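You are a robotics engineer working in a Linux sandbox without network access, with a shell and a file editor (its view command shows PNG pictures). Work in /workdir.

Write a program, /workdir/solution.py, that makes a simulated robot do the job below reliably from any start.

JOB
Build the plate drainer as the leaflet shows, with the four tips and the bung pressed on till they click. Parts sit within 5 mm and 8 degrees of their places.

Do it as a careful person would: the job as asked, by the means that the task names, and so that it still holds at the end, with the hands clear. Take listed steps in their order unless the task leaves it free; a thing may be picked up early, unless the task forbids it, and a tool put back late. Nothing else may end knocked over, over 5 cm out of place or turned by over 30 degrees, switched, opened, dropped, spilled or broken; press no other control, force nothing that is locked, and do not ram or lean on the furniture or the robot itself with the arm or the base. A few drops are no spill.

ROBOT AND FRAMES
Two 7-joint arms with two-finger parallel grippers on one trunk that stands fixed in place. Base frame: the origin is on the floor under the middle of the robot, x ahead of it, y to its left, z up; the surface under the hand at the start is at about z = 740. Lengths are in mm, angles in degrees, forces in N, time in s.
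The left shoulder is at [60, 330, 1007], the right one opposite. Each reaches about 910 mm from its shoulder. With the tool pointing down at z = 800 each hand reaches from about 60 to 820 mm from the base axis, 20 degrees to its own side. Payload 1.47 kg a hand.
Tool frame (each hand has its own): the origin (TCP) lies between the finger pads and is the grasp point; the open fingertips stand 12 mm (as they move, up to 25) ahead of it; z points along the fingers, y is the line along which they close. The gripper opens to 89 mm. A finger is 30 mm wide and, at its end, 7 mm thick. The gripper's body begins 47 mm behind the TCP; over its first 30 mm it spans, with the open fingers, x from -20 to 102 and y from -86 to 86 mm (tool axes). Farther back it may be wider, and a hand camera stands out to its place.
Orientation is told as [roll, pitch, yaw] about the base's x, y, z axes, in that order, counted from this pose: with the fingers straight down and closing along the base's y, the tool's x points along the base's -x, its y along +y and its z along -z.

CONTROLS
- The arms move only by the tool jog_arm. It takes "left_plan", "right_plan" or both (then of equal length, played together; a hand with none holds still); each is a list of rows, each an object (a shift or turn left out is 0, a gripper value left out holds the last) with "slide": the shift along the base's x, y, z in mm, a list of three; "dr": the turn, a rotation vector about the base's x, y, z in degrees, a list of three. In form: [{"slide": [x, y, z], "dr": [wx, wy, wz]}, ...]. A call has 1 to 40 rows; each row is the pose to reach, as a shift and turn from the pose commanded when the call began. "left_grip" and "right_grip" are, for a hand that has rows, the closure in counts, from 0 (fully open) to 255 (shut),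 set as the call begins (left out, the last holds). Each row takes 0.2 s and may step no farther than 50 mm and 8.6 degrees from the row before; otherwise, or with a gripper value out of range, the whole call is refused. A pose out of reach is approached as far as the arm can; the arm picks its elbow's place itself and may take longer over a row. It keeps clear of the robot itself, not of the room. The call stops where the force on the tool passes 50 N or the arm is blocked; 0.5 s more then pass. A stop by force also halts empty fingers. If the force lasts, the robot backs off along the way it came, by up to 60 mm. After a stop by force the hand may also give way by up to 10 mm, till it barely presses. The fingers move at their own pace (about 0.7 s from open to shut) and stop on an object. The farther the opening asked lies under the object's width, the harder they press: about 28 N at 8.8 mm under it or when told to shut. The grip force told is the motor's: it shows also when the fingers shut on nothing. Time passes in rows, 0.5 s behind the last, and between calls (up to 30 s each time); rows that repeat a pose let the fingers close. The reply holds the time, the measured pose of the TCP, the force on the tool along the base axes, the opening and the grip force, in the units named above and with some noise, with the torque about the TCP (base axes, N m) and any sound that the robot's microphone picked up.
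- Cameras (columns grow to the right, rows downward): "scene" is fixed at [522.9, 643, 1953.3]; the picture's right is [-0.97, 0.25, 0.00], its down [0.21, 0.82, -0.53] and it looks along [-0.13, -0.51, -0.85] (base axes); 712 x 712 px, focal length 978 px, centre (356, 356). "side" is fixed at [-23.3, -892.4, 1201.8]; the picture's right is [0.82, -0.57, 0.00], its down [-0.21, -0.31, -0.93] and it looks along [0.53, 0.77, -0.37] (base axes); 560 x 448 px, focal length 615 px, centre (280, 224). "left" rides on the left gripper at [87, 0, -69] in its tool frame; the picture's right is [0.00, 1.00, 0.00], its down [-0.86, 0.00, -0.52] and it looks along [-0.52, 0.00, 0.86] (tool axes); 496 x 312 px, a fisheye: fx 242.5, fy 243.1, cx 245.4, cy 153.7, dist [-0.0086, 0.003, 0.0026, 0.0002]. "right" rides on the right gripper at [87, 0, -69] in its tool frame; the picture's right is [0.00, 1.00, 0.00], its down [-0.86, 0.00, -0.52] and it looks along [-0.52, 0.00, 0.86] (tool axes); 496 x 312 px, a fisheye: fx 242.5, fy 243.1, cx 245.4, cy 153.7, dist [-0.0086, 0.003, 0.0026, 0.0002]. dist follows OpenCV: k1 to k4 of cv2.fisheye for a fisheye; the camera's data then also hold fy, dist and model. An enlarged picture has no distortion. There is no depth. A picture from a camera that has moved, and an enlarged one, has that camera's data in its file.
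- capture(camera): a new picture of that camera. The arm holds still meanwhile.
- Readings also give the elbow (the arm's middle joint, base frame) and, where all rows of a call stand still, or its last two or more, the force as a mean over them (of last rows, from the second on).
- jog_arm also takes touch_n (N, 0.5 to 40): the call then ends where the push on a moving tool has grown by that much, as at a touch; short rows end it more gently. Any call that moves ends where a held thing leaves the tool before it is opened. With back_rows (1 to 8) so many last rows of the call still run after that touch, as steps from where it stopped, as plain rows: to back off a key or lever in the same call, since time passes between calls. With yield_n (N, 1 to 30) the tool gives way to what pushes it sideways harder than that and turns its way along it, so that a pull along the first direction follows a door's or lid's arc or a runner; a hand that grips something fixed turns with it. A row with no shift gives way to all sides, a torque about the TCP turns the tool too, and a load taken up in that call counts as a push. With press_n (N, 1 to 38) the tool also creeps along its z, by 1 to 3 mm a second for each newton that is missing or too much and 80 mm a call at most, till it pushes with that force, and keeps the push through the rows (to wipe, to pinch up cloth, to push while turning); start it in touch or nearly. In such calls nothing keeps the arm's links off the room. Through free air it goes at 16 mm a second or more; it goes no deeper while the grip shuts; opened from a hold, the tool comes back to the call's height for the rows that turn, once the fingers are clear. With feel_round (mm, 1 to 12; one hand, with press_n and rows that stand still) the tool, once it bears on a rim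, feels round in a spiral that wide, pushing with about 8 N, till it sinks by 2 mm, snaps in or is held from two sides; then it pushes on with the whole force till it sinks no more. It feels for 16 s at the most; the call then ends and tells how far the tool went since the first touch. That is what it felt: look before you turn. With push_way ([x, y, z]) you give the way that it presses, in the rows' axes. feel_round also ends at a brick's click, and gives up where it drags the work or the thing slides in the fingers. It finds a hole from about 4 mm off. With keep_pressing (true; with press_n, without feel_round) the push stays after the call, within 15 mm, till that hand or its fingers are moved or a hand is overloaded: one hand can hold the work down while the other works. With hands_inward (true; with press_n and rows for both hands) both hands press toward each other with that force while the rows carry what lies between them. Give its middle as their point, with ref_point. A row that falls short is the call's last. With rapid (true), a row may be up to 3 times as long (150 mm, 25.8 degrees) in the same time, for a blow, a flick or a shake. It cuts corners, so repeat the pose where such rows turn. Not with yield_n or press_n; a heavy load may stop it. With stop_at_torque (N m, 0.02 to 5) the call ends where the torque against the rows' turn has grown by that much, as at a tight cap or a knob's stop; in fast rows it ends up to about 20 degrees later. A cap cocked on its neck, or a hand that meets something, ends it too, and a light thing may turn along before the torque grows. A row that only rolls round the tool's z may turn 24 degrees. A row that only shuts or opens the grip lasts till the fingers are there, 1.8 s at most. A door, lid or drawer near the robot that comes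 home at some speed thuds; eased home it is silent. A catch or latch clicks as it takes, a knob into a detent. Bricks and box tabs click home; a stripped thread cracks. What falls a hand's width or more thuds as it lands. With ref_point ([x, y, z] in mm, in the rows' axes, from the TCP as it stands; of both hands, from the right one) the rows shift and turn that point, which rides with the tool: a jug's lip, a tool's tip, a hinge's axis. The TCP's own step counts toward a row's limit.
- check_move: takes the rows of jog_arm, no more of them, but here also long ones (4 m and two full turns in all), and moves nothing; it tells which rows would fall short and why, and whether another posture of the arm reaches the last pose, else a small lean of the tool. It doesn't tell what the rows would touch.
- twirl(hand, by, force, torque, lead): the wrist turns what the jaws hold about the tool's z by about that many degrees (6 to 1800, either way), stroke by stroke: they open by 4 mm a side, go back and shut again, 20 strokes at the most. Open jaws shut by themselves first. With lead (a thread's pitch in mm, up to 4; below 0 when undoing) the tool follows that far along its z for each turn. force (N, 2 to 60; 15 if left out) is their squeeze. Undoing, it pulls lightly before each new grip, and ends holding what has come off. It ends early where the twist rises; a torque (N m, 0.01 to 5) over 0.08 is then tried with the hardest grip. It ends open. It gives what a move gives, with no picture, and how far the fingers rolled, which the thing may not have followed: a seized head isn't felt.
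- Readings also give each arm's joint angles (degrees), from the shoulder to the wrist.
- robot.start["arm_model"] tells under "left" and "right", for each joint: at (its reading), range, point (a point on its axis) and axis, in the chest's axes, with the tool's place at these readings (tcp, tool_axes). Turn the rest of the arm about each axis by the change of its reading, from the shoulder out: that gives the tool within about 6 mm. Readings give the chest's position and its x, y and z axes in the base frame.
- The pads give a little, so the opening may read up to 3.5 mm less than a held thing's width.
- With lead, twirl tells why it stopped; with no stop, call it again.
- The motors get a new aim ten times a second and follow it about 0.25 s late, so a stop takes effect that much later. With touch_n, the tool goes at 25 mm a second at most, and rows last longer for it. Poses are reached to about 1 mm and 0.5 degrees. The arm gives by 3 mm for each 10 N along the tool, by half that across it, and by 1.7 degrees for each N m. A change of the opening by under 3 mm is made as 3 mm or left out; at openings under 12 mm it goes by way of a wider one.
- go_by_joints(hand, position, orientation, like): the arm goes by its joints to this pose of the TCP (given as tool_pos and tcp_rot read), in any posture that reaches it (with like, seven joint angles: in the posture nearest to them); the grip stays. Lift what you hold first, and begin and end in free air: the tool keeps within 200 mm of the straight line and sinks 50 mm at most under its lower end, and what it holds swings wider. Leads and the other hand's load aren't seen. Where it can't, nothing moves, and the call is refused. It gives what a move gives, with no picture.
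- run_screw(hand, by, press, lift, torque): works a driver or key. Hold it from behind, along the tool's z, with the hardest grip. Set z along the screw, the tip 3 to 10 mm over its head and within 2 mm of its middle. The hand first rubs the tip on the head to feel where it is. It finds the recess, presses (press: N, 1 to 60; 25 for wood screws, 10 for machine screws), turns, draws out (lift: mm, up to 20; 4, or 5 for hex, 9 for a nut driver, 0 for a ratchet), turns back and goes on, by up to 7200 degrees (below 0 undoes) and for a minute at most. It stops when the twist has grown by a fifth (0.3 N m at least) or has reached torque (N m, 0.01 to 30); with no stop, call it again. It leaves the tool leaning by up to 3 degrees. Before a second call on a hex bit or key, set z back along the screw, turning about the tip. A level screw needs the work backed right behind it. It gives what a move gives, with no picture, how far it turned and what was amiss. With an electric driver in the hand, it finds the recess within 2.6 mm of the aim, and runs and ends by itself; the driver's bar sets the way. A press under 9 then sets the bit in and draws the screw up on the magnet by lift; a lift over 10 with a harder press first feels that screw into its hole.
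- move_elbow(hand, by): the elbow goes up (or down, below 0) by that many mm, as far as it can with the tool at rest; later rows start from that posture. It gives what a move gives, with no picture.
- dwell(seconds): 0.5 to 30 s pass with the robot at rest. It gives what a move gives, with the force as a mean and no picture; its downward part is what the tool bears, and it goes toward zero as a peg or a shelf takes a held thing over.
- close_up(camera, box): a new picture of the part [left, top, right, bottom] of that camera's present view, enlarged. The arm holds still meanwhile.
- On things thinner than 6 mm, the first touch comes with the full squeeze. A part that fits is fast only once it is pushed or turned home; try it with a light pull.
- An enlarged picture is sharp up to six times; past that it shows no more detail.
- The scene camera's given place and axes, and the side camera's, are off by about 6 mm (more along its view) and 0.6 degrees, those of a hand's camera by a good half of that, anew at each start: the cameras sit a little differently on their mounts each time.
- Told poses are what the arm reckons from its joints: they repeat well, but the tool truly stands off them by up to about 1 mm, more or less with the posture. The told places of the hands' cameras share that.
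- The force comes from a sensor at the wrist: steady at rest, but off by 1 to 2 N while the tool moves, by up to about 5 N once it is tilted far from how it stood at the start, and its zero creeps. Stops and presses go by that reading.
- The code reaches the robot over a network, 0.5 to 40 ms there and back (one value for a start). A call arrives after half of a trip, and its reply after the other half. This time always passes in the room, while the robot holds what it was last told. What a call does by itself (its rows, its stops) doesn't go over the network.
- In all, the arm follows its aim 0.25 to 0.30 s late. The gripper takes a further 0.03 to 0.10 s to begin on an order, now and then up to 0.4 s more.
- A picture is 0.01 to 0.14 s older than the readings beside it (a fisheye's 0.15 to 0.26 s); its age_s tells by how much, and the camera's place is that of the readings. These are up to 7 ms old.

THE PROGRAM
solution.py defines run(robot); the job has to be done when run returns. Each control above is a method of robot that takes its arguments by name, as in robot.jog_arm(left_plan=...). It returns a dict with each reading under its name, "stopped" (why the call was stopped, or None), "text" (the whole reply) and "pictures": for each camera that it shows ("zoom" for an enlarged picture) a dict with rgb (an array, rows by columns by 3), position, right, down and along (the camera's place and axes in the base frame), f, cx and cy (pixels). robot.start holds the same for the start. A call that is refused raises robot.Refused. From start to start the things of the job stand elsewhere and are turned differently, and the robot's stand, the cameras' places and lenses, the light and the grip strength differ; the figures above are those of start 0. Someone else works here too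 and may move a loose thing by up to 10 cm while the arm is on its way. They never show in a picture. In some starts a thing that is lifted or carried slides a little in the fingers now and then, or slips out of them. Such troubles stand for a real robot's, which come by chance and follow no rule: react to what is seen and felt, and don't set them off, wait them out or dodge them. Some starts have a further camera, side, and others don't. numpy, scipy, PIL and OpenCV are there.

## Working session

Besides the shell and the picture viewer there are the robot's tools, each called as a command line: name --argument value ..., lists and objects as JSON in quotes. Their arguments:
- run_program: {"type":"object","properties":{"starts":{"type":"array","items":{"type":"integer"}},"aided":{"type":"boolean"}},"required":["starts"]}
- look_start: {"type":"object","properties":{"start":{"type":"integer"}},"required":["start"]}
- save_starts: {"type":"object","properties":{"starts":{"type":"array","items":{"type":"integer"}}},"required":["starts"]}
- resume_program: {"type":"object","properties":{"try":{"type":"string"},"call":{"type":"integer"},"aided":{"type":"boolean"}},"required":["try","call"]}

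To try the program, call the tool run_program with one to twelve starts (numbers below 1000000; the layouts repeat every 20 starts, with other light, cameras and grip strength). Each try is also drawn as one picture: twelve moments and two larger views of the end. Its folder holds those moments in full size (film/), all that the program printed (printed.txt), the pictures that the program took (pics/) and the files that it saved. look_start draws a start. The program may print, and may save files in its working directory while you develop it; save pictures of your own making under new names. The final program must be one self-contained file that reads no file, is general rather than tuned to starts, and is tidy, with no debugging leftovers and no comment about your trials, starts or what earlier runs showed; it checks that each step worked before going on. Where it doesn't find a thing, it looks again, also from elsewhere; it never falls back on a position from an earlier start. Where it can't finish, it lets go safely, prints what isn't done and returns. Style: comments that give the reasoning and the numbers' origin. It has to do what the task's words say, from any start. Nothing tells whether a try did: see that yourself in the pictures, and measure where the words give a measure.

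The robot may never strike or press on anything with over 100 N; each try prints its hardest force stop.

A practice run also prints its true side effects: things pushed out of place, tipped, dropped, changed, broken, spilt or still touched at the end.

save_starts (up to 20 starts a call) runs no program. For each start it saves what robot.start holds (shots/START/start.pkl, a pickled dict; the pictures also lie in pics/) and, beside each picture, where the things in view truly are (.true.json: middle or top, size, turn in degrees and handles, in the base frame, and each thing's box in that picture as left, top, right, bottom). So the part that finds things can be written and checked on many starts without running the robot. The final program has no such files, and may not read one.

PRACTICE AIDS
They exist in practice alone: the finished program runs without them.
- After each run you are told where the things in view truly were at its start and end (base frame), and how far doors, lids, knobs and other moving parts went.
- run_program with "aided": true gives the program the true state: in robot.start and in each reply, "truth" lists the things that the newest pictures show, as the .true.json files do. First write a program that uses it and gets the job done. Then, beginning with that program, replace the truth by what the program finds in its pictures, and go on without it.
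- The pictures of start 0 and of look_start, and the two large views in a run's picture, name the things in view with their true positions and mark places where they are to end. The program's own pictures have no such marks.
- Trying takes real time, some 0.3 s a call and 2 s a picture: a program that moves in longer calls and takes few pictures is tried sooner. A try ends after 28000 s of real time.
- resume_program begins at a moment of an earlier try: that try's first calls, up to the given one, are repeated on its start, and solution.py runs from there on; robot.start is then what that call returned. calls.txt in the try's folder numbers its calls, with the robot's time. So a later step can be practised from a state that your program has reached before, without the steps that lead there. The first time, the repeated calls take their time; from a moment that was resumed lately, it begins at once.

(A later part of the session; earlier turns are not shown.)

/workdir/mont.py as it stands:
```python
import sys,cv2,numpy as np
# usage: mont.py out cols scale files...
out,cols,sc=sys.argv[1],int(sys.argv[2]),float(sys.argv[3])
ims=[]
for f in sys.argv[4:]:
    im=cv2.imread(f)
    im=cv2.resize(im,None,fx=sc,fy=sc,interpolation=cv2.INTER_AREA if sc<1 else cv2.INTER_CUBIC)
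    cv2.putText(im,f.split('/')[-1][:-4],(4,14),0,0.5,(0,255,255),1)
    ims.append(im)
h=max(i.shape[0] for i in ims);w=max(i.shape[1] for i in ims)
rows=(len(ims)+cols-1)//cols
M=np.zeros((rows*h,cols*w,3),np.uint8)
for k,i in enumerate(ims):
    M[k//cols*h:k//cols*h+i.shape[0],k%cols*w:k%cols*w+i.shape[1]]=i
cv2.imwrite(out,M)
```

```bash
cd /workdir; D=$(ls -d runs/006*); grep -v '^fly' $D/log.txt | grep -v 'rel \[ *0\. *0\. *[0-9]' | sed 's/the force on the tool changed by as much.*//; s/ T \[[^]]*\]//' | cut -c1-190; python3 mont.py tmp/a.png 6 0.45 $D/x*.png
```

```text
['stopped', 'text', '4.01 times; it has an f, cx and cy of its own', 'pictures']
rel [  0.   0. -30.] | t 9.5 [263.3, -120.4, 778.7] [0.2, -0.2, -100.5] F [0.1, 0.0, -0.2] op 35.7 0.0 
grip 255 | t 10.6 [263.3, -120.4, 778.6] [0.2, -0.2, -100.5] F [0.1, 0.3, 0.1] op 21.9 28.4 
go [468.4  55.1 805.5] | t 18.4 [468.0, 55.2, 805.7] [-0.1, 0.0, -87.6] F [0.0, -0.3, -0.9] op 21.9 27.9 
go [468.4  55.1 805.5] | t 19.4 [468.7, 54.4, 805.5] [-0.1, 0.0, -87.1] F [0.1, -0.3, -1.1] op 21.9 28.0 
go [468.4  55.1 805.5] | t 20.3 [468.9, 55.7, 805.0] [-0.1, 0.0, -87.6] F [0.0, -0.2, -1.0] op 21.9 28.1 
go [468.4  55.1 805.5] | t 21.3 [468.1, 55.1, 805.7] [-0.1, 0.0, -87.6] F [-0.5, -0.4, -0.7] op 21.9 27.7 
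go [468.4  55.1 805.5] | t 22.2 [468.1, 55.1, 805.4] [0.2, -0.4, -87.6] F [0.0, 0.0, -1.0] op 21.9 28.3 
rel [  0.   0. -25.] | t 25.4 [468.8, 55.7, 785.8] [0.2, -0.2, -87.5] F [0.0, 0.1, -0.3] op 21.9 28.4 ["stopped in row 12 (right hand): 
grip 164 | t 26.6 [468.0, 55.0, 785.7] [0.2, -0.2, -87.5] F [0.1, -0.1, -0.5] op 31.5 0.0 
go [273.  136.  808.5] | t 33.3 [273.2, 136.4, 808.6] [-0.1, 0.2, -88.1] F [0.1, 0.0, -0.3] op 35.7 0.1 
go [273.  136.  808.5] | t 34.2 [272.3, 135.6, 808.8] [-0.1, -0.5, -88.1] F [0.2, -0.3, -0.1] op 35.7 0.0 
go [273.  136.  808.5] | t 35.2 [273.2, 135.6, 808.1] [-0.1, 0.2, -88.1] F [-0.1, -0.1, -0.1] op 35.7 0.1 
rel [  0.   0. -30.] | t 36.9 [273.2, 135.9, 778.0] [-0.1, 0.2, -88.1] F [0.1, -0.1, -0.5] op 35.7 0.1 
grip 255 | t 38.3 [273.1, 136.0, 778.0] [-0.1, 0.2, -88.1] F [0.4, 0.2, -0.4] op 21.9 27.8 
rel [  0.   0. -25.] | t 47.6 [385.1, 52.0, 785.1] [-0.3, 0.2, -87.5] F [0.2, -0.4, -0.4] op 21.9 28.4 ["stopped in row 12 (right hand): 
grip 164 | t 48.8 [385.1, 52.0, 785.1] [-0.3, 0.2, -87.6] F [0.2, -0.4, -0.3] op 31.5 0.1 
go [388.7 289.1 894.5] | t 58.7 [388.8, 288.4, 894.8] [-0.2, -0.1, 86.7] F [-0.1, -0.1, 0.2] op 17.7 0.1 
go [388.7 289.1 894.5] | t 59.6 [387.9, 289.5, 894.6] [0.1, 0.3, 87.2] F [-0.2, 0.1, 0.0] op 17.7 0.0 
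go [388.7 289.1 894.5] | t 60.6 [388.6, 288.8, 894.7] [-0.2, -0.1, 86.7] F [-0.2, -0.1, -0.1] op 17.7 0.0 
rel [  0.   0. -30.] | t 62.4 [388.7, 289.4, 864.4] [-0.2, -0.1, 86.7] F [-0.1, -0.1, -0.2] op 17.7 0.0 
grip 255 | t 63.7 [388.6, 289.2, 864.5] [-0.2, -0.1, 86.7] F [-0.3, -0.1, 0.0] op 4.8 26.3 
go [429.  -22.3 892.5] | t 72.3 [429.6, -22.7, 892.9] [-0.2, 0.0, -177.4] F [-0.2, 0.0, -0.2] op 4.8 26.0 
go [429.  -22.3 892.5] | t 73.3 [427.8, -22.4, 892.6] [0.2, 0.3, -177.4] F [0.0, -0.5, -0.1] op 4.8 26.0 
go [429.  -22.3 892.5] | t 74.2 [429.6, -22.7, 892.3] [-0.2, 0.0, -177.4] F [-0.2, 0.0, -0.3] op 4.8 26.1 
go [429.  -22.3 892.5] | t 75.2 [429.0, -21.8, 892.4] [0.2, -0.4, -177.9] F [0.0, -0.4, -0.3] op 4.8 26.3 
go [429.  -22.3 892.5] | t 76.1 [428.7, -22.3, 892.5] [-0.2, 0.0, -177.4] F [-0.2, -0.2, -0.3] op 4.8 26.7 
rel [  0.   0. -26.] | t 79.2 [428.4, -22.7, 867.2] [0.1, 0.1, -177.4] F [-0.8, -0.3, -0.3] op 4.8 26.5 
grip 209 | t 80.3 [429.1, -22.7, 866.4] [0.1, 0.1, -177.4] F [-0.3, -0.3, 0.2] op 15.9 0.0 
rel [  0.   0. -30.] | t 88.9 [423.0, 287.3, 856.4] [0.1, 0.0, 86.9] F [-0.2, -0.1, 0.2] op 18.9 0.0 
grip 255 | t 90.1 [422.9, 287.3, 856.4] [0.1, 0.0, 86.9] F [-0.3, -0.2, 0.1] op 4.8 26.1 
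go [427.6   7.7 884.5] | t 98.7 [428.2, 7.9, 885.1] [0.2, -0.2, -177.6] F [-0.3, -0.3, -0.4] op 4.8 26.1 
rel [  0.   0. -26.] | t 101.7 [427.9, 7.2, 859.1] [0.1, -0.2, -177.6] F [-0.3, 0.2, -0.2] op 4.8 26.4 
grip 209 | t 102.9 [427.9, 7.2, 859.1] [0.1, -0.2, -177.1] F [-0.3, 0.0, 0.2] op 15.9 0.1 
rel [  0.   0. -30.] | t 111.7 [456.9, 285.6, 846.3] [0.0, -0.3, 86.7] F [-0.1, 0.4, 0.1] op 18.9 0.0 
grip 255 | t 112.8 [456.9, 285.4, 846.3] [0.0, -0.3, 86.7] F [-0.1, 0.1, 0.2] op 4.5 25.8 
go [426.3  37.6 874.5] | t 121.6 [425.8, 37.5, 875.4] [0.1, 0.2, -177.6] F [0.1, -0.1, -0.2] op 4.5 25.5 
go [426.3  37.6 874.5] | t 122.6 [427.4, 37.6, 874.9] [0.4, -0.2, -177.6] F [0.0, -0.1, -0.5] op 4.5 26.0 
go [426.3  37.6 874.5] | t 123.5 [426.0, 37.7, 873.4] [-0.3, -0.2, -177.6] F [-0.2, -0.1, -0.3] op 4.5 26.1 
go [426.3  37.6 874.5] | t 124.5 [425.8, 37.7, 874.6] [0.0, 0.2, -177.6] F [0.0, -0.2, -0.2] op 4.5 25.6 
rel [  0.   0. -26.] | t 127.5 [425.8, 37.4, 849.5] [0.1, 0.0, -177.6] F [-0.3, -0.4, 1.2] op 4.5 25.9 
grip 209 | t 128.7 [426.0, 37.5, 848.4] [0.0, 0.0, -177.6] F [-0.3, -0.2, 0.2] op 15.9 0.0 
go [ 335.5 -210.8  807.5] | t 139.6 [336.3, -210.7, 807.1] [0.2, -0.2, -90.3] F [0.3, 0.6, -0.2] op 39.6 0.1 
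go [ 335.5 -210.8  807.5] | t 140.6 [335.3, -210.6, 807.2] [-0.1, 0.2, -89.8] F [0.4, 0.3, -0.7] op 39.6 0.0 
rel [  0.   0. -30.] | t 142.3 [335.0, -210.8, 777.6] [-0.2, 0.2, -89.8] F [0.6, 0.0, -0.3] op 39.6 0.1 
grip 255 | t 143.7 [334.9, -210.8, 777.6] [-0.2, 0.2, -89.8] F [0.4, 0.1, -0.5] op 22.8 28.2 
go [ 541.6 -104.1  799.5] | t 152.0 [541.3, -103.0, 799.1] [0.2, 0.1, -19.9] F [0.3, 0.3, -0.4] op 23.7 27.8 
go [ 541.6 -104.1  799.5] | t 153.0 [542.0, -104.6, 799.4] [-0.5, -0.2, -19.9] F [0.1, 0.5, -0.5] op 23.7 27.7 
go [ 541.6 -104.1  799.5] | t 153.9 [541.4, -104.1, 800.5] [0.2, 0.1, -20.4] F [0.4, 0.1, -0.4] op 23.7 27.7 
go [ 541.6 -104.1  799.5] | t 154.9 [541.3, -104.2, 799.0] [0.2, 0.1, -19.9] F [0.7, 0.0, -0.5] op 23.7 27.7 
rel [  0.   0. -18.] | t 156.9 [541.4, -104.0, 793.6] [0.2, 0.1, -19.9] F [0.3, 0.1, 1.0] op 23.7 28.1 ["stopped in row 7 (right hand): 
press15 | t 159.5 [541.5, -103.9, 789.9] [0.1, 0.1, -19.9] F [-6.3, -2.8, 14.6] op 23.7 27.5 
press30 | t 162.1 [542.8, -104.0, 782.9] [0.1, -0.1, -20.0] F [-11.8, -6.5, 29.6] op 23.7 27.7 ['heard: snap']
grip 152 | t 164.1 [542.5, -104.2, 783.0] [0.1, -0.1, -20.1] F [0.2, 0.0, -0.2] op 35.7 0.0 
rel [  0.   0. -30.] | t 171.4 [406.5, -213.6, 849.2] [-0.4, 0.1, -87.9] F [0.5, 0.1, -0.7] op 24.3 0.2 
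grip 255 | t 172.6 [406.5, -213.6, 849.1] [-0.4, 0.1, -87.9] F [0.4, 0.1, -0.6] op 9.9 27.8 
rel [  0.   0. -30.] | t 181.9 [538.9, -39.8, 851.9] [0.1, -0.1, -59.9] F [0.1, 0.3, 0.3] op 9.9 28.2 ["stopped in row 12 (right hand): 
grip 192 | t 183.1 [538.9, -39.8, 851.9] [0.1, -0.1, -59.9] F [0.2, 0.4, -0.3] op 21.6 0.0 
go [ 449.7 -211.7  878.5] | t 189.6 [450.4, -212.3, 878.9] [0.0, -0.1, -87.8] F [0.2, 0.1, -0.2] op 24.9 0.1 
go [ 449.7 -211.7  878.5] | t 190.5 [450.2, -211.5, 878.7] [0.0, 0.3, -87.5] F [0.2, 0.4, -0.4] op 24.9 0.1 
go [ 449.7 -211.7  878.5] | t 191.5 [448.6, -211.5, 877.6] [0.0, 0.3, -87.5] F [0.3, 0.5, 0.0] op 24.9 0.0 
go [ 449.7 -211.7  878.5] | t 192.4 [450.2, -211.6, 878.9] [0.0, -0.4, -88.0] F [0.2, 0.0, -0.2] op 24.9 0.1 
go [ 449.7 -211.7  878.5] | t 193.4 [449.5, -212.3, 878.7] [0.0, 0.3, -87.5] F [0.5, 0.2, 0.0] op 24.9 0.2 
rel [  0.   0. -30.] | t 195.1 [450.0, -212.3, 848.2] [0.0, 0.3, -87.5] F [-0.1, 0.1, -0.3] op 24.9 0.0 
grip 255 | t 196.5 [449.9, -212.3, 848.2] [0.0, 0.3, -87.5] F [0.0, 0.2, -0.1] op 9.9 27.8 
go [535.8  24.3 877.5] | t 203.8 [535.9, 24.2, 877.9] [-0.1, -0.1, -60.2] F [0.0, 0.4, -0.3] op 9.9 27.5 
rel [  0.   0. -30.] | t 207.2 [536.2, 24.5, 851.1] [-0.1, -0.1, -60.2] F [0.5, 0.5, 0.4] op 9.9 27.5 ["stopped in row 12 (right hand): 
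grip 192 | t 208.4 [536.2, 24.5, 851.1] [-0.1, -0.1, -60.2] F [0.5, 0.6, -0.3] op 21.6 0.1 
go [326.6 230.8 800.5] | t 218.5 [326.8, 231.3, 801.4] [0.0, -0.1, 87.0] F [-0.1, -0.1, 0.1] op 30.0 0.1 
go [326.6 230.8 800.5] | t 219.4 [326.6, 230.2, 800.1] [0.0, 0.5, 86.9] F [0.0, -0.4, 0.1] op 30.0 0.2 
go [326.6 230.8 800.5] | t 220.4 [327.2, 230.9, 800.0] [0.0, -0.2, 87.0] F [-0.3, 0.0, 0.4] op 30.0 0.2 
go [326.6 230.8 800.5] | t 221.3 [325.7, 231.1, 801.2] [0.0, -0.2, 87.0] F [0.1, -0.2, 0.0] op 30.0 0.0 
go [326.6 230.8 800.5] | t 222.3 [326.6, 230.4, 800.2] [0.0, -0.2, 87.0] F [-0.2, 0.0, 0.3] op 30.0 0.1 
rel [  0.   0. -30.] | t 224.0 [326.9, 230.2, 770.3] [0.0, -0.2, 87.0] F [-0.1, -0.3, 0.3] op 30.0 0.0 
grip 255 | t 225.4 [326.7, 230.3, 770.2] [-0.3, 0.1, 87.5] F [0.0, -0.3, 0.2] op 16.8 27.9 
go [535.   23.7 894.5] | t 232.9 [534.9, 23.6, 894.8] [0.2, 0.0, 60.4] F [-0.1, -0.3, 0.2] op 16.8 27.6 
rel [  0.   0. -18.] | t 235.2 [535.1, 22.4, 888.4] [0.1, 0.0, 60.3] F [-0.2, -0.3, 1.5] op 16.8 27.5 ["stopped in row 8 (left hand): 
press15 | t 237.7 [537.4, 20.7, 880.7] [-0.6, 0.1, 60.4] F [-0.6, 0.2, 15.3] op 16.8 27.5 ['heard: snap']
press30 | t 240.2 [538.0, 19.2, 862.7] [-0.9, 0.1, 60.3] F [-0.6, -0.3, 22.4] op 16.5 27.9 
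grip 169 | t 242.3 [537.9, 19.5, 863.4] [-0.8, 0.1, 60.3] F [-0.2, 0.0, 0.2] op 30.3 0.0 
rel [  0.   0. -30.] | t 254.0 [680.2, -219.8, 833.1] [0.3, 0.0, -163.9] F [0.4, 0.2, -0.1] op 72.3 0.0 
grip 255 | t 255.6 [680.1, -219.8, 832.8] [0.3, -0.1, -163.9] F [0.2, 0.1, -0.1] op 0.0 23.0 
rel [  0.   0. -21.] | t 265.4 [437.6, -100.8, 834.4] [-0.2, -0.2, -177.7] F [0.5, 0.0, -0.2] op 0.0 22.4 
grip 61 | t 267.0 [437.6, -100.8, 834.5] [-0.2, -0.2, -177.7] F [0.2, -0.1, -0.3] op 67.2 0.1 
rel [  0.   0. -30.] | t 275.7 [361.1, -315.5, 858.6] [0.0, -0.3, -83.6] F [0.1, -0.1, -0.4] op 18.0 0.0 
grip 255 | t 276.8 [361.1, -315.6, 858.5] [0.0, -0.3, -83.6] F [0.0, 0.0, -0.4] op 3.9 25.3 
go [ 422.2 -101.4  952.5] | t 283.8 [421.2, -100.8, 952.8] [0.0, -0.3, -87.6] F [0.1, -0.2, -0.5] op 3.9 25.6 
go [ 422.2 -101.4  952.5] | t 284.8 [422.9, -100.9, 951.8] [0.0, 0.4, -87.1] F [-0.1, -0.3, -0.5] op 3.9 25.5 
go [ 422.2 -101.4  952.5] | t 285.7 [422.1, -101.4, 952.7] [0.0, -0.3, -87.6] F [0.1, -0.1, -0.4] op 3.9 25.4 
go [ 422.2 -101.4  952.5] | t 286.7 [422.3, -101.7, 952.5] [0.0, 0.4, -87.6] F [0.1, 0.2, -0.5] op 3.9 25.4 
go [ 422.2 -101.4  952.5] | t 287.6 [422.2, -101.4, 952.6] [0.0, -0.3, -87.6] F [0.2, -0.4, -0.6] op 3.9 25.5 
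rel [  0.   0. -94.] | t 292.4 [422.9, -101.3, 861.2] [0.0, -0.3, -87.6] F [0.0, -0.3, 0.0] op 3.9 25.8 ["stopped in row 12 (right hand): 
grip 215 | t 293.6 [422.3, -101.9, 861.3] [0.0, -0.3, -87.6] F [0.0, 0.1, -0.4] op 14.1 0.0 
rel [  0.   0. -30.] | t 300.7 [396.9, -311.5, 858.3] [-0.1, -0.2, -83.7] F [0.2, 0.0, -0.4] op 18.0 0.0 
grip 255 | t 301.9 [396.8, -311.5, 858.4] [-0.1, -0.2, -83.7] F [0.2, -0.1, -0.3] op 3.9 26.2 
go [ 452.2 -100.1  952.5] | t 308.9 [452.2, -100.2, 952.7] [0.0, -0.2, -87.7] F [-0.3, -0.1, -0.5] op 3.9 26.0 
go [ 452.2 -100.1  952.5] | t 309.8 [453.3, -99.5, 952.7] [-0.3, 0.2, -87.2] F [-0.1, -0.3, -0.1] op 3.9 25.9 
go [ 452.2 -100.1  952.5] | t 310.8 [451.8, -100.2, 952.3] [0.4, 0.2, -87.7] F [-0.5, 0.0, -0.4] op 3.9 25.5 
go [ 452.2 -100.1  952.5] | t 311.7 [452.0, -100.1, 952.1] [0.0, -0.2, -87.7] F [0.1, 0.1, -0.6] op 3.9 26.0 
go [ 452.2 -100.1  952.5] | t 312.7 [452.1, -100.3, 952.1] [-0.3, 0.2, -87.2] F [0.3, -0.2, -0.3] op 3.9 25.6 
rel [  0.   0. -94.] | t 317.3 [452.1, -100.3, 861.5] [-0.3, 0.1, -87.2] F [-0.4, -0.3, 0.5] op 3.9 26.0 ["stopped in row 12 (right hand): 
grip 215 | t 318.5 [452.0, -100.3, 861.5] [-0.3, 0.1, -87.2] F [-0.4, -0.2, -0.2] op 14.1 0.1 
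```

View /workdir/tmp/a.png

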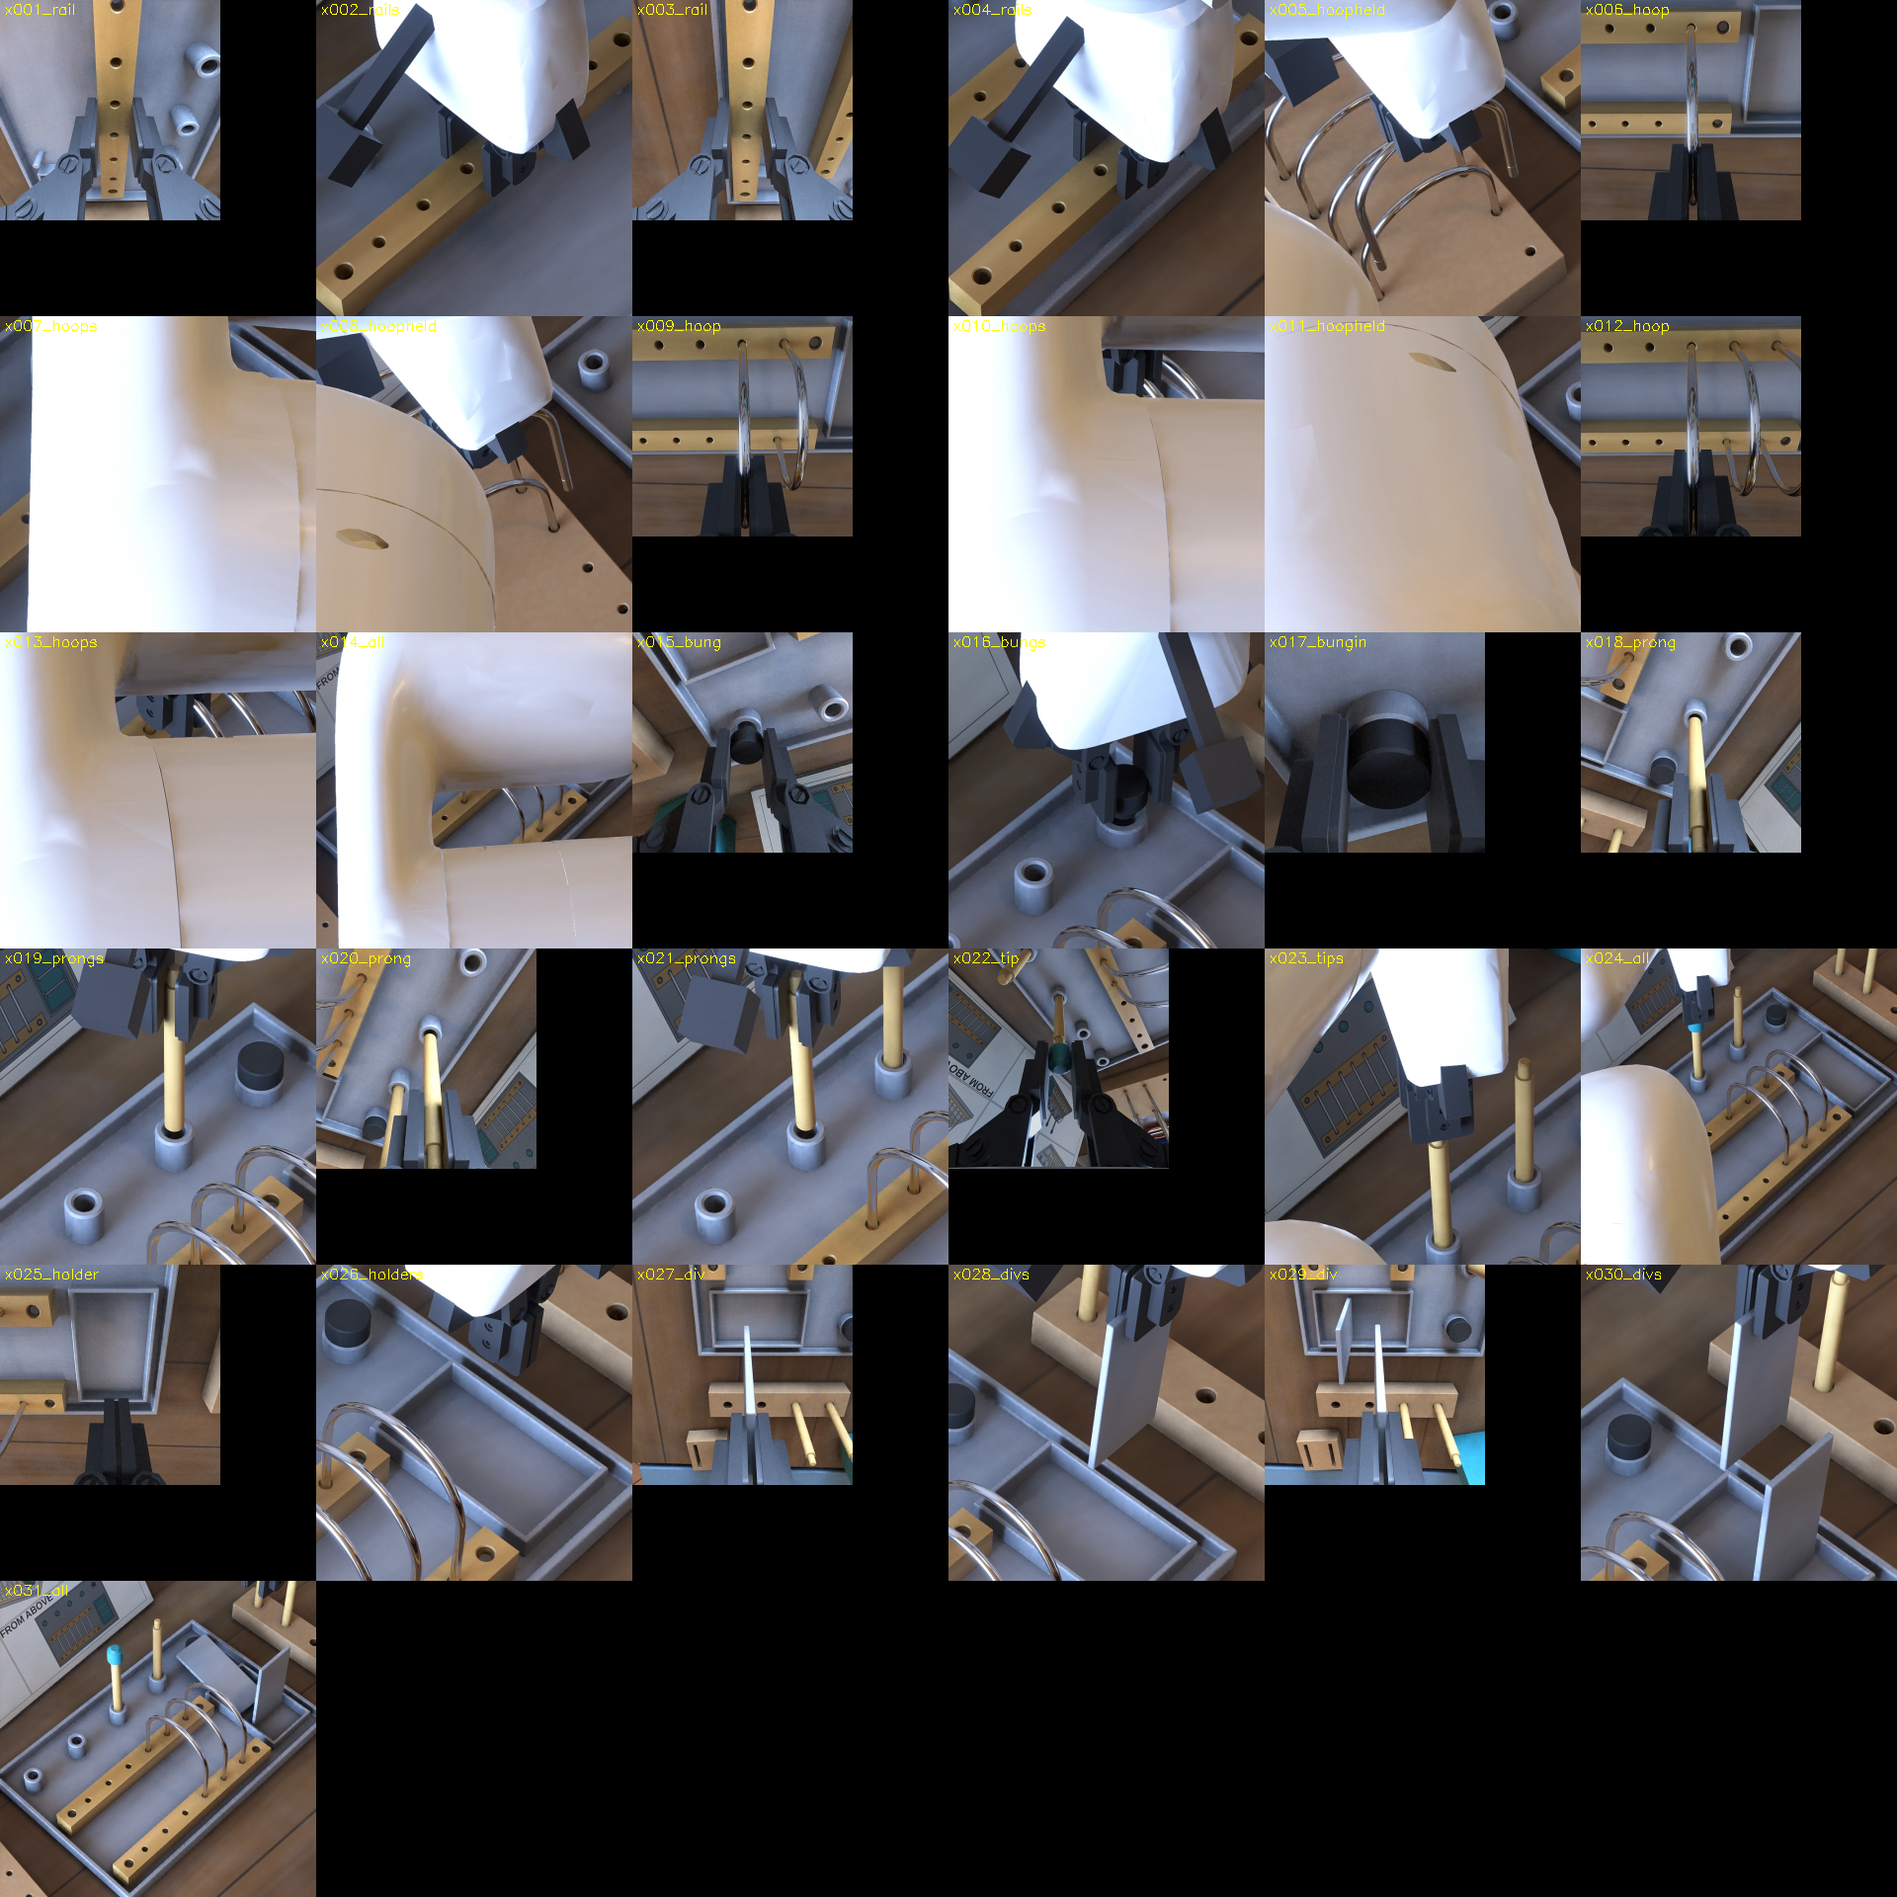

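```bash
cd /workdir && ls . dev tmp runs && cat dev/xlib.py && cat dev/e4.py
```

```text
.:
dev
mont.py
pics
runs
shots
solution.py
start0
tmp

dev:
basem.py
e1.py
e2.py
e3.py
e4.py
geo0.py
geo1.py
xlib.py

runs:
002_start4
003_start4
004_start4
005_start1
005_start11
005_start6
005_start8
006_start4

tmp:
a.png
b.png
basefit.pkl
basefitL.pkl
cal5.pkl
fing.pkl
s34.png
scenes0.png
scenes1.png
scenes2.png
scenes3.png
scenes4.png
t1.py
t2.py
t3.py
t4.py
t5.py
t6.py
t7.py
import numpy as np, cv2, pickle, time
from scipy.spatial.transform import Rotation as Rot
R0 = np.diag([-1.0, 1.0, -1.0])
def rot_of(rpy): return Rot.from_euler('xyz', rpy, degrees=True).as_matrix() @ R0
def down(yaw, pitch=0, roll=0): return rot_of([roll, pitch, yaw])
def fish(pic, P):
    q = np.array([pic['right'], pic['down'], pic['along']]) @ (np.asarray(P, float) - pic['position'])
    r = np.hypot(q[0], q[1]); th = np.arctan2(r, q[2]); k = pic['dist']
    td = th * (1 + k[0]*th**2 + k[1]*th**4 + k[2]*th**6 + k[3]*th**8)
    return np.array([pic['cx'] + pic['f']*td*q[0]/max(r,1e-9), pic['cy'] + pic['fy']*td*q[1]/max(r,1e-9)])
def LOG(*a):
    with open('log.txt','a') as f: print(*a,file=f)
class X:
    def __init__(s, robot):
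        s.robot = robot; s.r = robot.start; s.log = []; s.n = 0
        s.mount = {}; s.lens = {}
        for h in ('left', 'right'):
            pic = robot.start['pictures'].get(h) if 'pictures' in robot.start else None
            if pic is None: pic = robot.capture(camera=h)['pictures'][h]
            p, R = s.pose(h)
            s.mount[h] = (R.T @ (pic['position'] - p), np.array([pic['right'], pic['down'], pic['along']]) @ R)
            s.lens[h] = {k: pic[k] for k in ('f', 'fy', 'cx', 'cy', 'dist')}
    def pose(s, h): return np.array(s.r[h + '_tool_pos']), rot_of(s.r[h + '_tcp_rot'])
    def cam(s, h):
        p, R = s.pose(h); A = s.mount[h][1] @ R.T
        return dict(s.lens[h], position=p + R @ s.mount[h][0], right=A[0], down=A[1], along=A[2])
    def jog(s, h, rows, grip=None, **kw):
        a = {h + '_plan': rows}
        if grip is not None: a[h + '_grip'] = int(grip)
        t = time.time()
        s.r = s.robot.jog_arm(**a, **kw)
        s.dt = time.time() - t
        return s.r
    def go(s, h, pos, R=None, step=45, grip=None, hold=0, **kw):
        p, Rc = s.pose(h)
        d = np.array(pos, float) - p
        w = np.zeros(3) if R is None else Rot.from_matrix(R @ Rc.T).as_rotvec(degrees=True)
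        n = int(max(1, np.ceil(np.linalg.norm(d) / step), np.ceil(np.linalg.norm(w) / 8)))
        rows = [{'slide': (d * k / n).tolist(), 'dr': (w * k / n).tolist()} for k in range(1, n + 1)]
        rows += [rows[-1]] * hold
        r = s.jog(h, rows, grip, **kw)
        s.say(h, 'go %s' % np.round(pos, 1))
        return r
    def rel(s, h, d, n=1, **kw):
        d = np.array(d, float)
        r = s.jog(h, [{'slide': (d * k / n).tolist()} for k in range(1, n + 1)], **kw)
        s.say(h, 'rel %s' % d); return r
    def grip(s, h, g, n=1):
        r = s.jog(h, [{'slide': [0, 0, 0]}] * n, g); s.say(h, 'grip %d' % g); return r
    def say(s, h, tag=''):
        r = s.r
        extra = [l for l in r['text'].split('\n') if not l.startswith(('left_', 'right_', 'chest', 't:', 'left joints', 'right joints'))]
        LOG(tag, '| t', r['t'], r[h + '_tool_pos'], r[h + '_tcp_rot'], 'F', r[h + '_ft_force'], 'T', r[h + '_torque'], 'op', r[h + '_opening'], r[h + '_finger_force'], [l[:150] for l in extra] or '')
    def keep(s, h, pic, tag):
        s.n += 1
        e = dict(pic); e.pop('rgb'); e['tag'] = tag; e['hand'] = h; e['file'] = 'x%03d_%s.png' % (s.n, tag)
        if h in s.mount: e['tool'] = s.pose(h); e['opening'] = s.r[h + '_opening']; e['joints'] = s.r[h + '_joint angles']
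        cv2.imwrite(e['file'], pic['rgb'][:, :, ::-1]); s.log.append(e)
        pickle.dump(s.log, open('xlog.pkl', 'wb'))
        return pic
    def shot(s, h, tag): return s.keep(h, s.robot.capture(camera=h)['pictures'][h], tag)
    def box(s, h, b, tag): return s.keep(h, s.robot.close_up(camera=h, box=[int(v) for v in b])['pictures']['zoom'], tag)
    def zoom(s, h, P, size, tag):
        if h in s.mount:
            c = s.cam(h); u = fish(c, P); W, H = 496, 312
        else:
            c = s.robot.start['pictures'][h]; q = np.array([c['right'], c['down'], c['along']]) @ (np.array(P) - c['position'])
            u = np.array([c['cx'], c['cy']]) + c['f'] * q[:2] / q[2]; H, W = c['rgb'].shape[:2]
        half = min(max(c['f'] * size / 2 / np.linalg.norm(np.array(P) - c['position']), 25), H / 2)
        u = np.clip(u, half, [W - half, H - half])
        return s.box(h, [u[0] - half, u[1] - half, u[0] + half, u[1] + half], tag)
def fly(x, h, pos, yaw, pitch=0, hold=2, grip=None):
    """Straight line with the yaw unwrapped about the shoulder's bearing."""
    sg = 1 if h == 'left' else -1
    p, R = x.pose(h); pos = np.array(pos, float)
    az = lambda q: np.degrees(np.arctan2(q[1] - sg * 330, q[0] - 60))
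    e = Rot.from_matrix(R @ R0).as_euler('xyz', degrees=True)
    un = lambda y, q: az(q) + sg * ((sg * (y - az(q)) + 25) % 360 - 25)
    y0, y1 = un(e[2], p), un(yaw, pos)
    n = int(max(1, np.ceil(np.linalg.norm(pos - p) / 45), np.ceil((abs(y1 - y0) + abs(pitch - e[1])) / 8)))
    ks = list(range(1, n + 1))
    while ks:
        part, ks = ks[:20], ks[20:]
        q, Rq = x.pose(h)
        rows = [{'slide': (p + (pos - p) * k / n - q).tolist(), 'dr': Rot.from_matrix(down(y0 + (y1 - y0) * k / n, e[1] + (pitch - e[1]) * k / n, e[0] * (1 - k / n)) @ Rq.T).as_rotvec(degrees=True).tolist()} for k in part]
        if not ks: rows += [rows[-1]] * hold
        x.jog(h, rows, grip)
    x.say(h, 'fly %s %d' % (np.round(pos), yaw))
def Rz(a): return Rot.from_euler('z', a, degrees=True).as_matrix()
BASE = {'right': np.array([468.1, 17.0, 740]), 'left': np.array([467.3, 16.4, 740])}; BY = -87.5
def inb(h, u, v, z): return BASE[h] + Rz(BY) @ [u, v, z]
def cnt(mm): return int(np.clip(round((89.3 - mm) / 89.3 * 255), 0, 255))
def fine(x, h, pos, yaw, ref=25):
    R = down(yaw)
    for i in range(5):
        p, Rc = x.pose(h); e = (np.array(pos) + R[:, 2] * ref) - (p + Rc[:, 2] * ref)
        if np.hypot(*e[:2]) < .4 and abs(e[2]) < .8: return
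        x.go(h, pos, R, hold=1)
def pick(x, h, xy, z, yaw, op, lift=120, over=930):
    fly(x, h, [*xy, over], yaw, grip=cnt(op))
    fly(x, h, [*xy, z + 30], yaw); fine(x, h, [*xy, z + 30], yaw)
    x.rel(h, [0, 0, -30], 3, touch_n=5); x.grip(h, 255, 2)
    x.rel(h, [0, 0, 30], 4); x.rel(h, [0, 0, lift - 30], 4)
def put(x, h, P, yaw, depth, ref, tag, op, over=960, force=6):
    fly(x, h, [*P[:2], over], yaw); fly(x, h, P + [0, 0, 4], yaw); fine(x, h, P + [0, 0, 4], yaw, ref)
    x.zoom(h, P + [0, 0, -ref / 2 - 10], 130, tag); x.zoom('scene', P + [0, 0, -ref + 20], 160, tag + 's')
    x.rel(h, [0, 0, -depth - 8], 12, touch_n=force)
    if op:
        x.grip(h, cnt(op), 2); x.rel(h, [0, 0, 40], 3); x.rel(h, [0, 0, 60], 2)
def run(robot):
    x = X(robot)
    LOG(list(robot.close_up(camera='right', box=[100, 100, 200, 200])))
    fly(x, 'left', [330, 520, 1020], 60)
    h = 'right'
    pick(x, h, [263.5, -120.4], 778.5, -100.5, 36)
    put(x, h, inb(h, -38, 2, 23 + 38.5), BY, 17, 38, 'rail', 32)
    pick(x, h, [273, 136], 778.5, -88, 36)
    put(x, h, inb(h, -38, -82, 23 + 38.5), BY, 17, 38, 'rail', 32)
    fly(x, h, [400, -430, 1020], -60)
    h = 'left'
    for k, depth in ((0, 12), (1, 20), (2, 30)):
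        c = np.array([473.6, 284.4, 0]) + Rz(-3.2) @ [(k - 2.5) * 34, 0, 0]
        z = 851 - depth + 25.5
        pick(x, h, c[:2], z, 86.8, 18, over=950)
        x.zoom('scene', np.r_[c[:2], z + 70], 160, 'hoopheld')
        put(x, h, inb(h, -38 + (2.5 - k) * 30, -40, 28 + z - 744), BY + 270, 18, z - 744, 'hoop', 16, over=1010)
    x.zoom('scene', inb(h, 0, 0, 30), 350, 'all')
    fly(x, 'left', [330, 520, 1020], 60)
    h = 'right'
    pick(x, h, [335.5, -210.8], 740 + 12 + 25.5, -90, 40)
    put(x, h, inb(h, 124.2, 68.1, 18 + 37.5), -20, 10, 37, 'bung', 0, force=5)
    x.jog(h, [{'slide': [0, 0, 0]}] * 10, press_n=15); x.say(h, 'press15')
    x.jog(h, [{'slide': [0, 0, 0]}] * 10, press_n=30); x.say(h, 'press30')
    x.zoom(h, inb(h, 124, 68, 20), 60, 'bungin')
    x.grip(h, cnt(36), 2); x.rel(h, [0, 0, 150], 4)
    for k in (0, 1):
        c = np.array([471.7, -210.8, 0]) + Rz(-87.7) @ [0, (k - 1.5) * 44, 0]
        z = 858 - 35 + 25.5
        pick(x, h, c[:2], z, -87.7, 24, over=950)
        put(x, h, inb(h, 59.7 - 64 * k, 68, 29 + z - 744), -60, 22, z - 744, 'prong', 22, over=1010)
    fly(x, h, [400, -430, 1020], -60)
    h = 'left'
    pick(x, h, [326.6, 230.8], 740 + 5 + 25.5, 87, 30)
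    put(x, h, inb(h, -4.3, 68, 6 + 114 + 30.5), 60, 10, 30, 'tip', 0, force=5)
    x.jog(h, [{'slide': [0, 0, 0]}] * 10, press_n=15); x.say(h, 'press15')
    x.jog(h, [{'slide': [0, 0, 0]}] * 10, press_n=30); x.say(h, 'press30')
    x.grip(h, cnt(30), 2); x.rel(h, [0, 0, 60], 4)
    x.zoom('scene', inb(h, 0, 0, 30), 350, 'all')
    fly(x, 'left', [330, 520, 1020], 60)
    h = 'right'
    pick(x, h, [680.1, -219.9], 828 - 18 + 22.5, -163.9, 72, lift=140)
    put(x, h, inb(h, 116.3, -36, 19 + 92.5), BY - 90, 13, 92, 'holder', 68, over=1000)
    for k in (0, 1):
        c = np.array([378.9, -313.4, 0]) + Rz(-83.5) @ [0, (k - .5) * 36, 0]
        z = 846 - 13 + 25.5
        pick(x, h, c[:2], z, -83.5, 18, over=950, lift=130)
        put(x, h, inb(h, 116.3, -36 + (k - .5) * 30, 6 + 88 + z - 744), BY, 86, z - 744, 'div', 14, over=1010)
    x.zoom('scene', inb(h, 0, 0, 30), 350, 'all')
```

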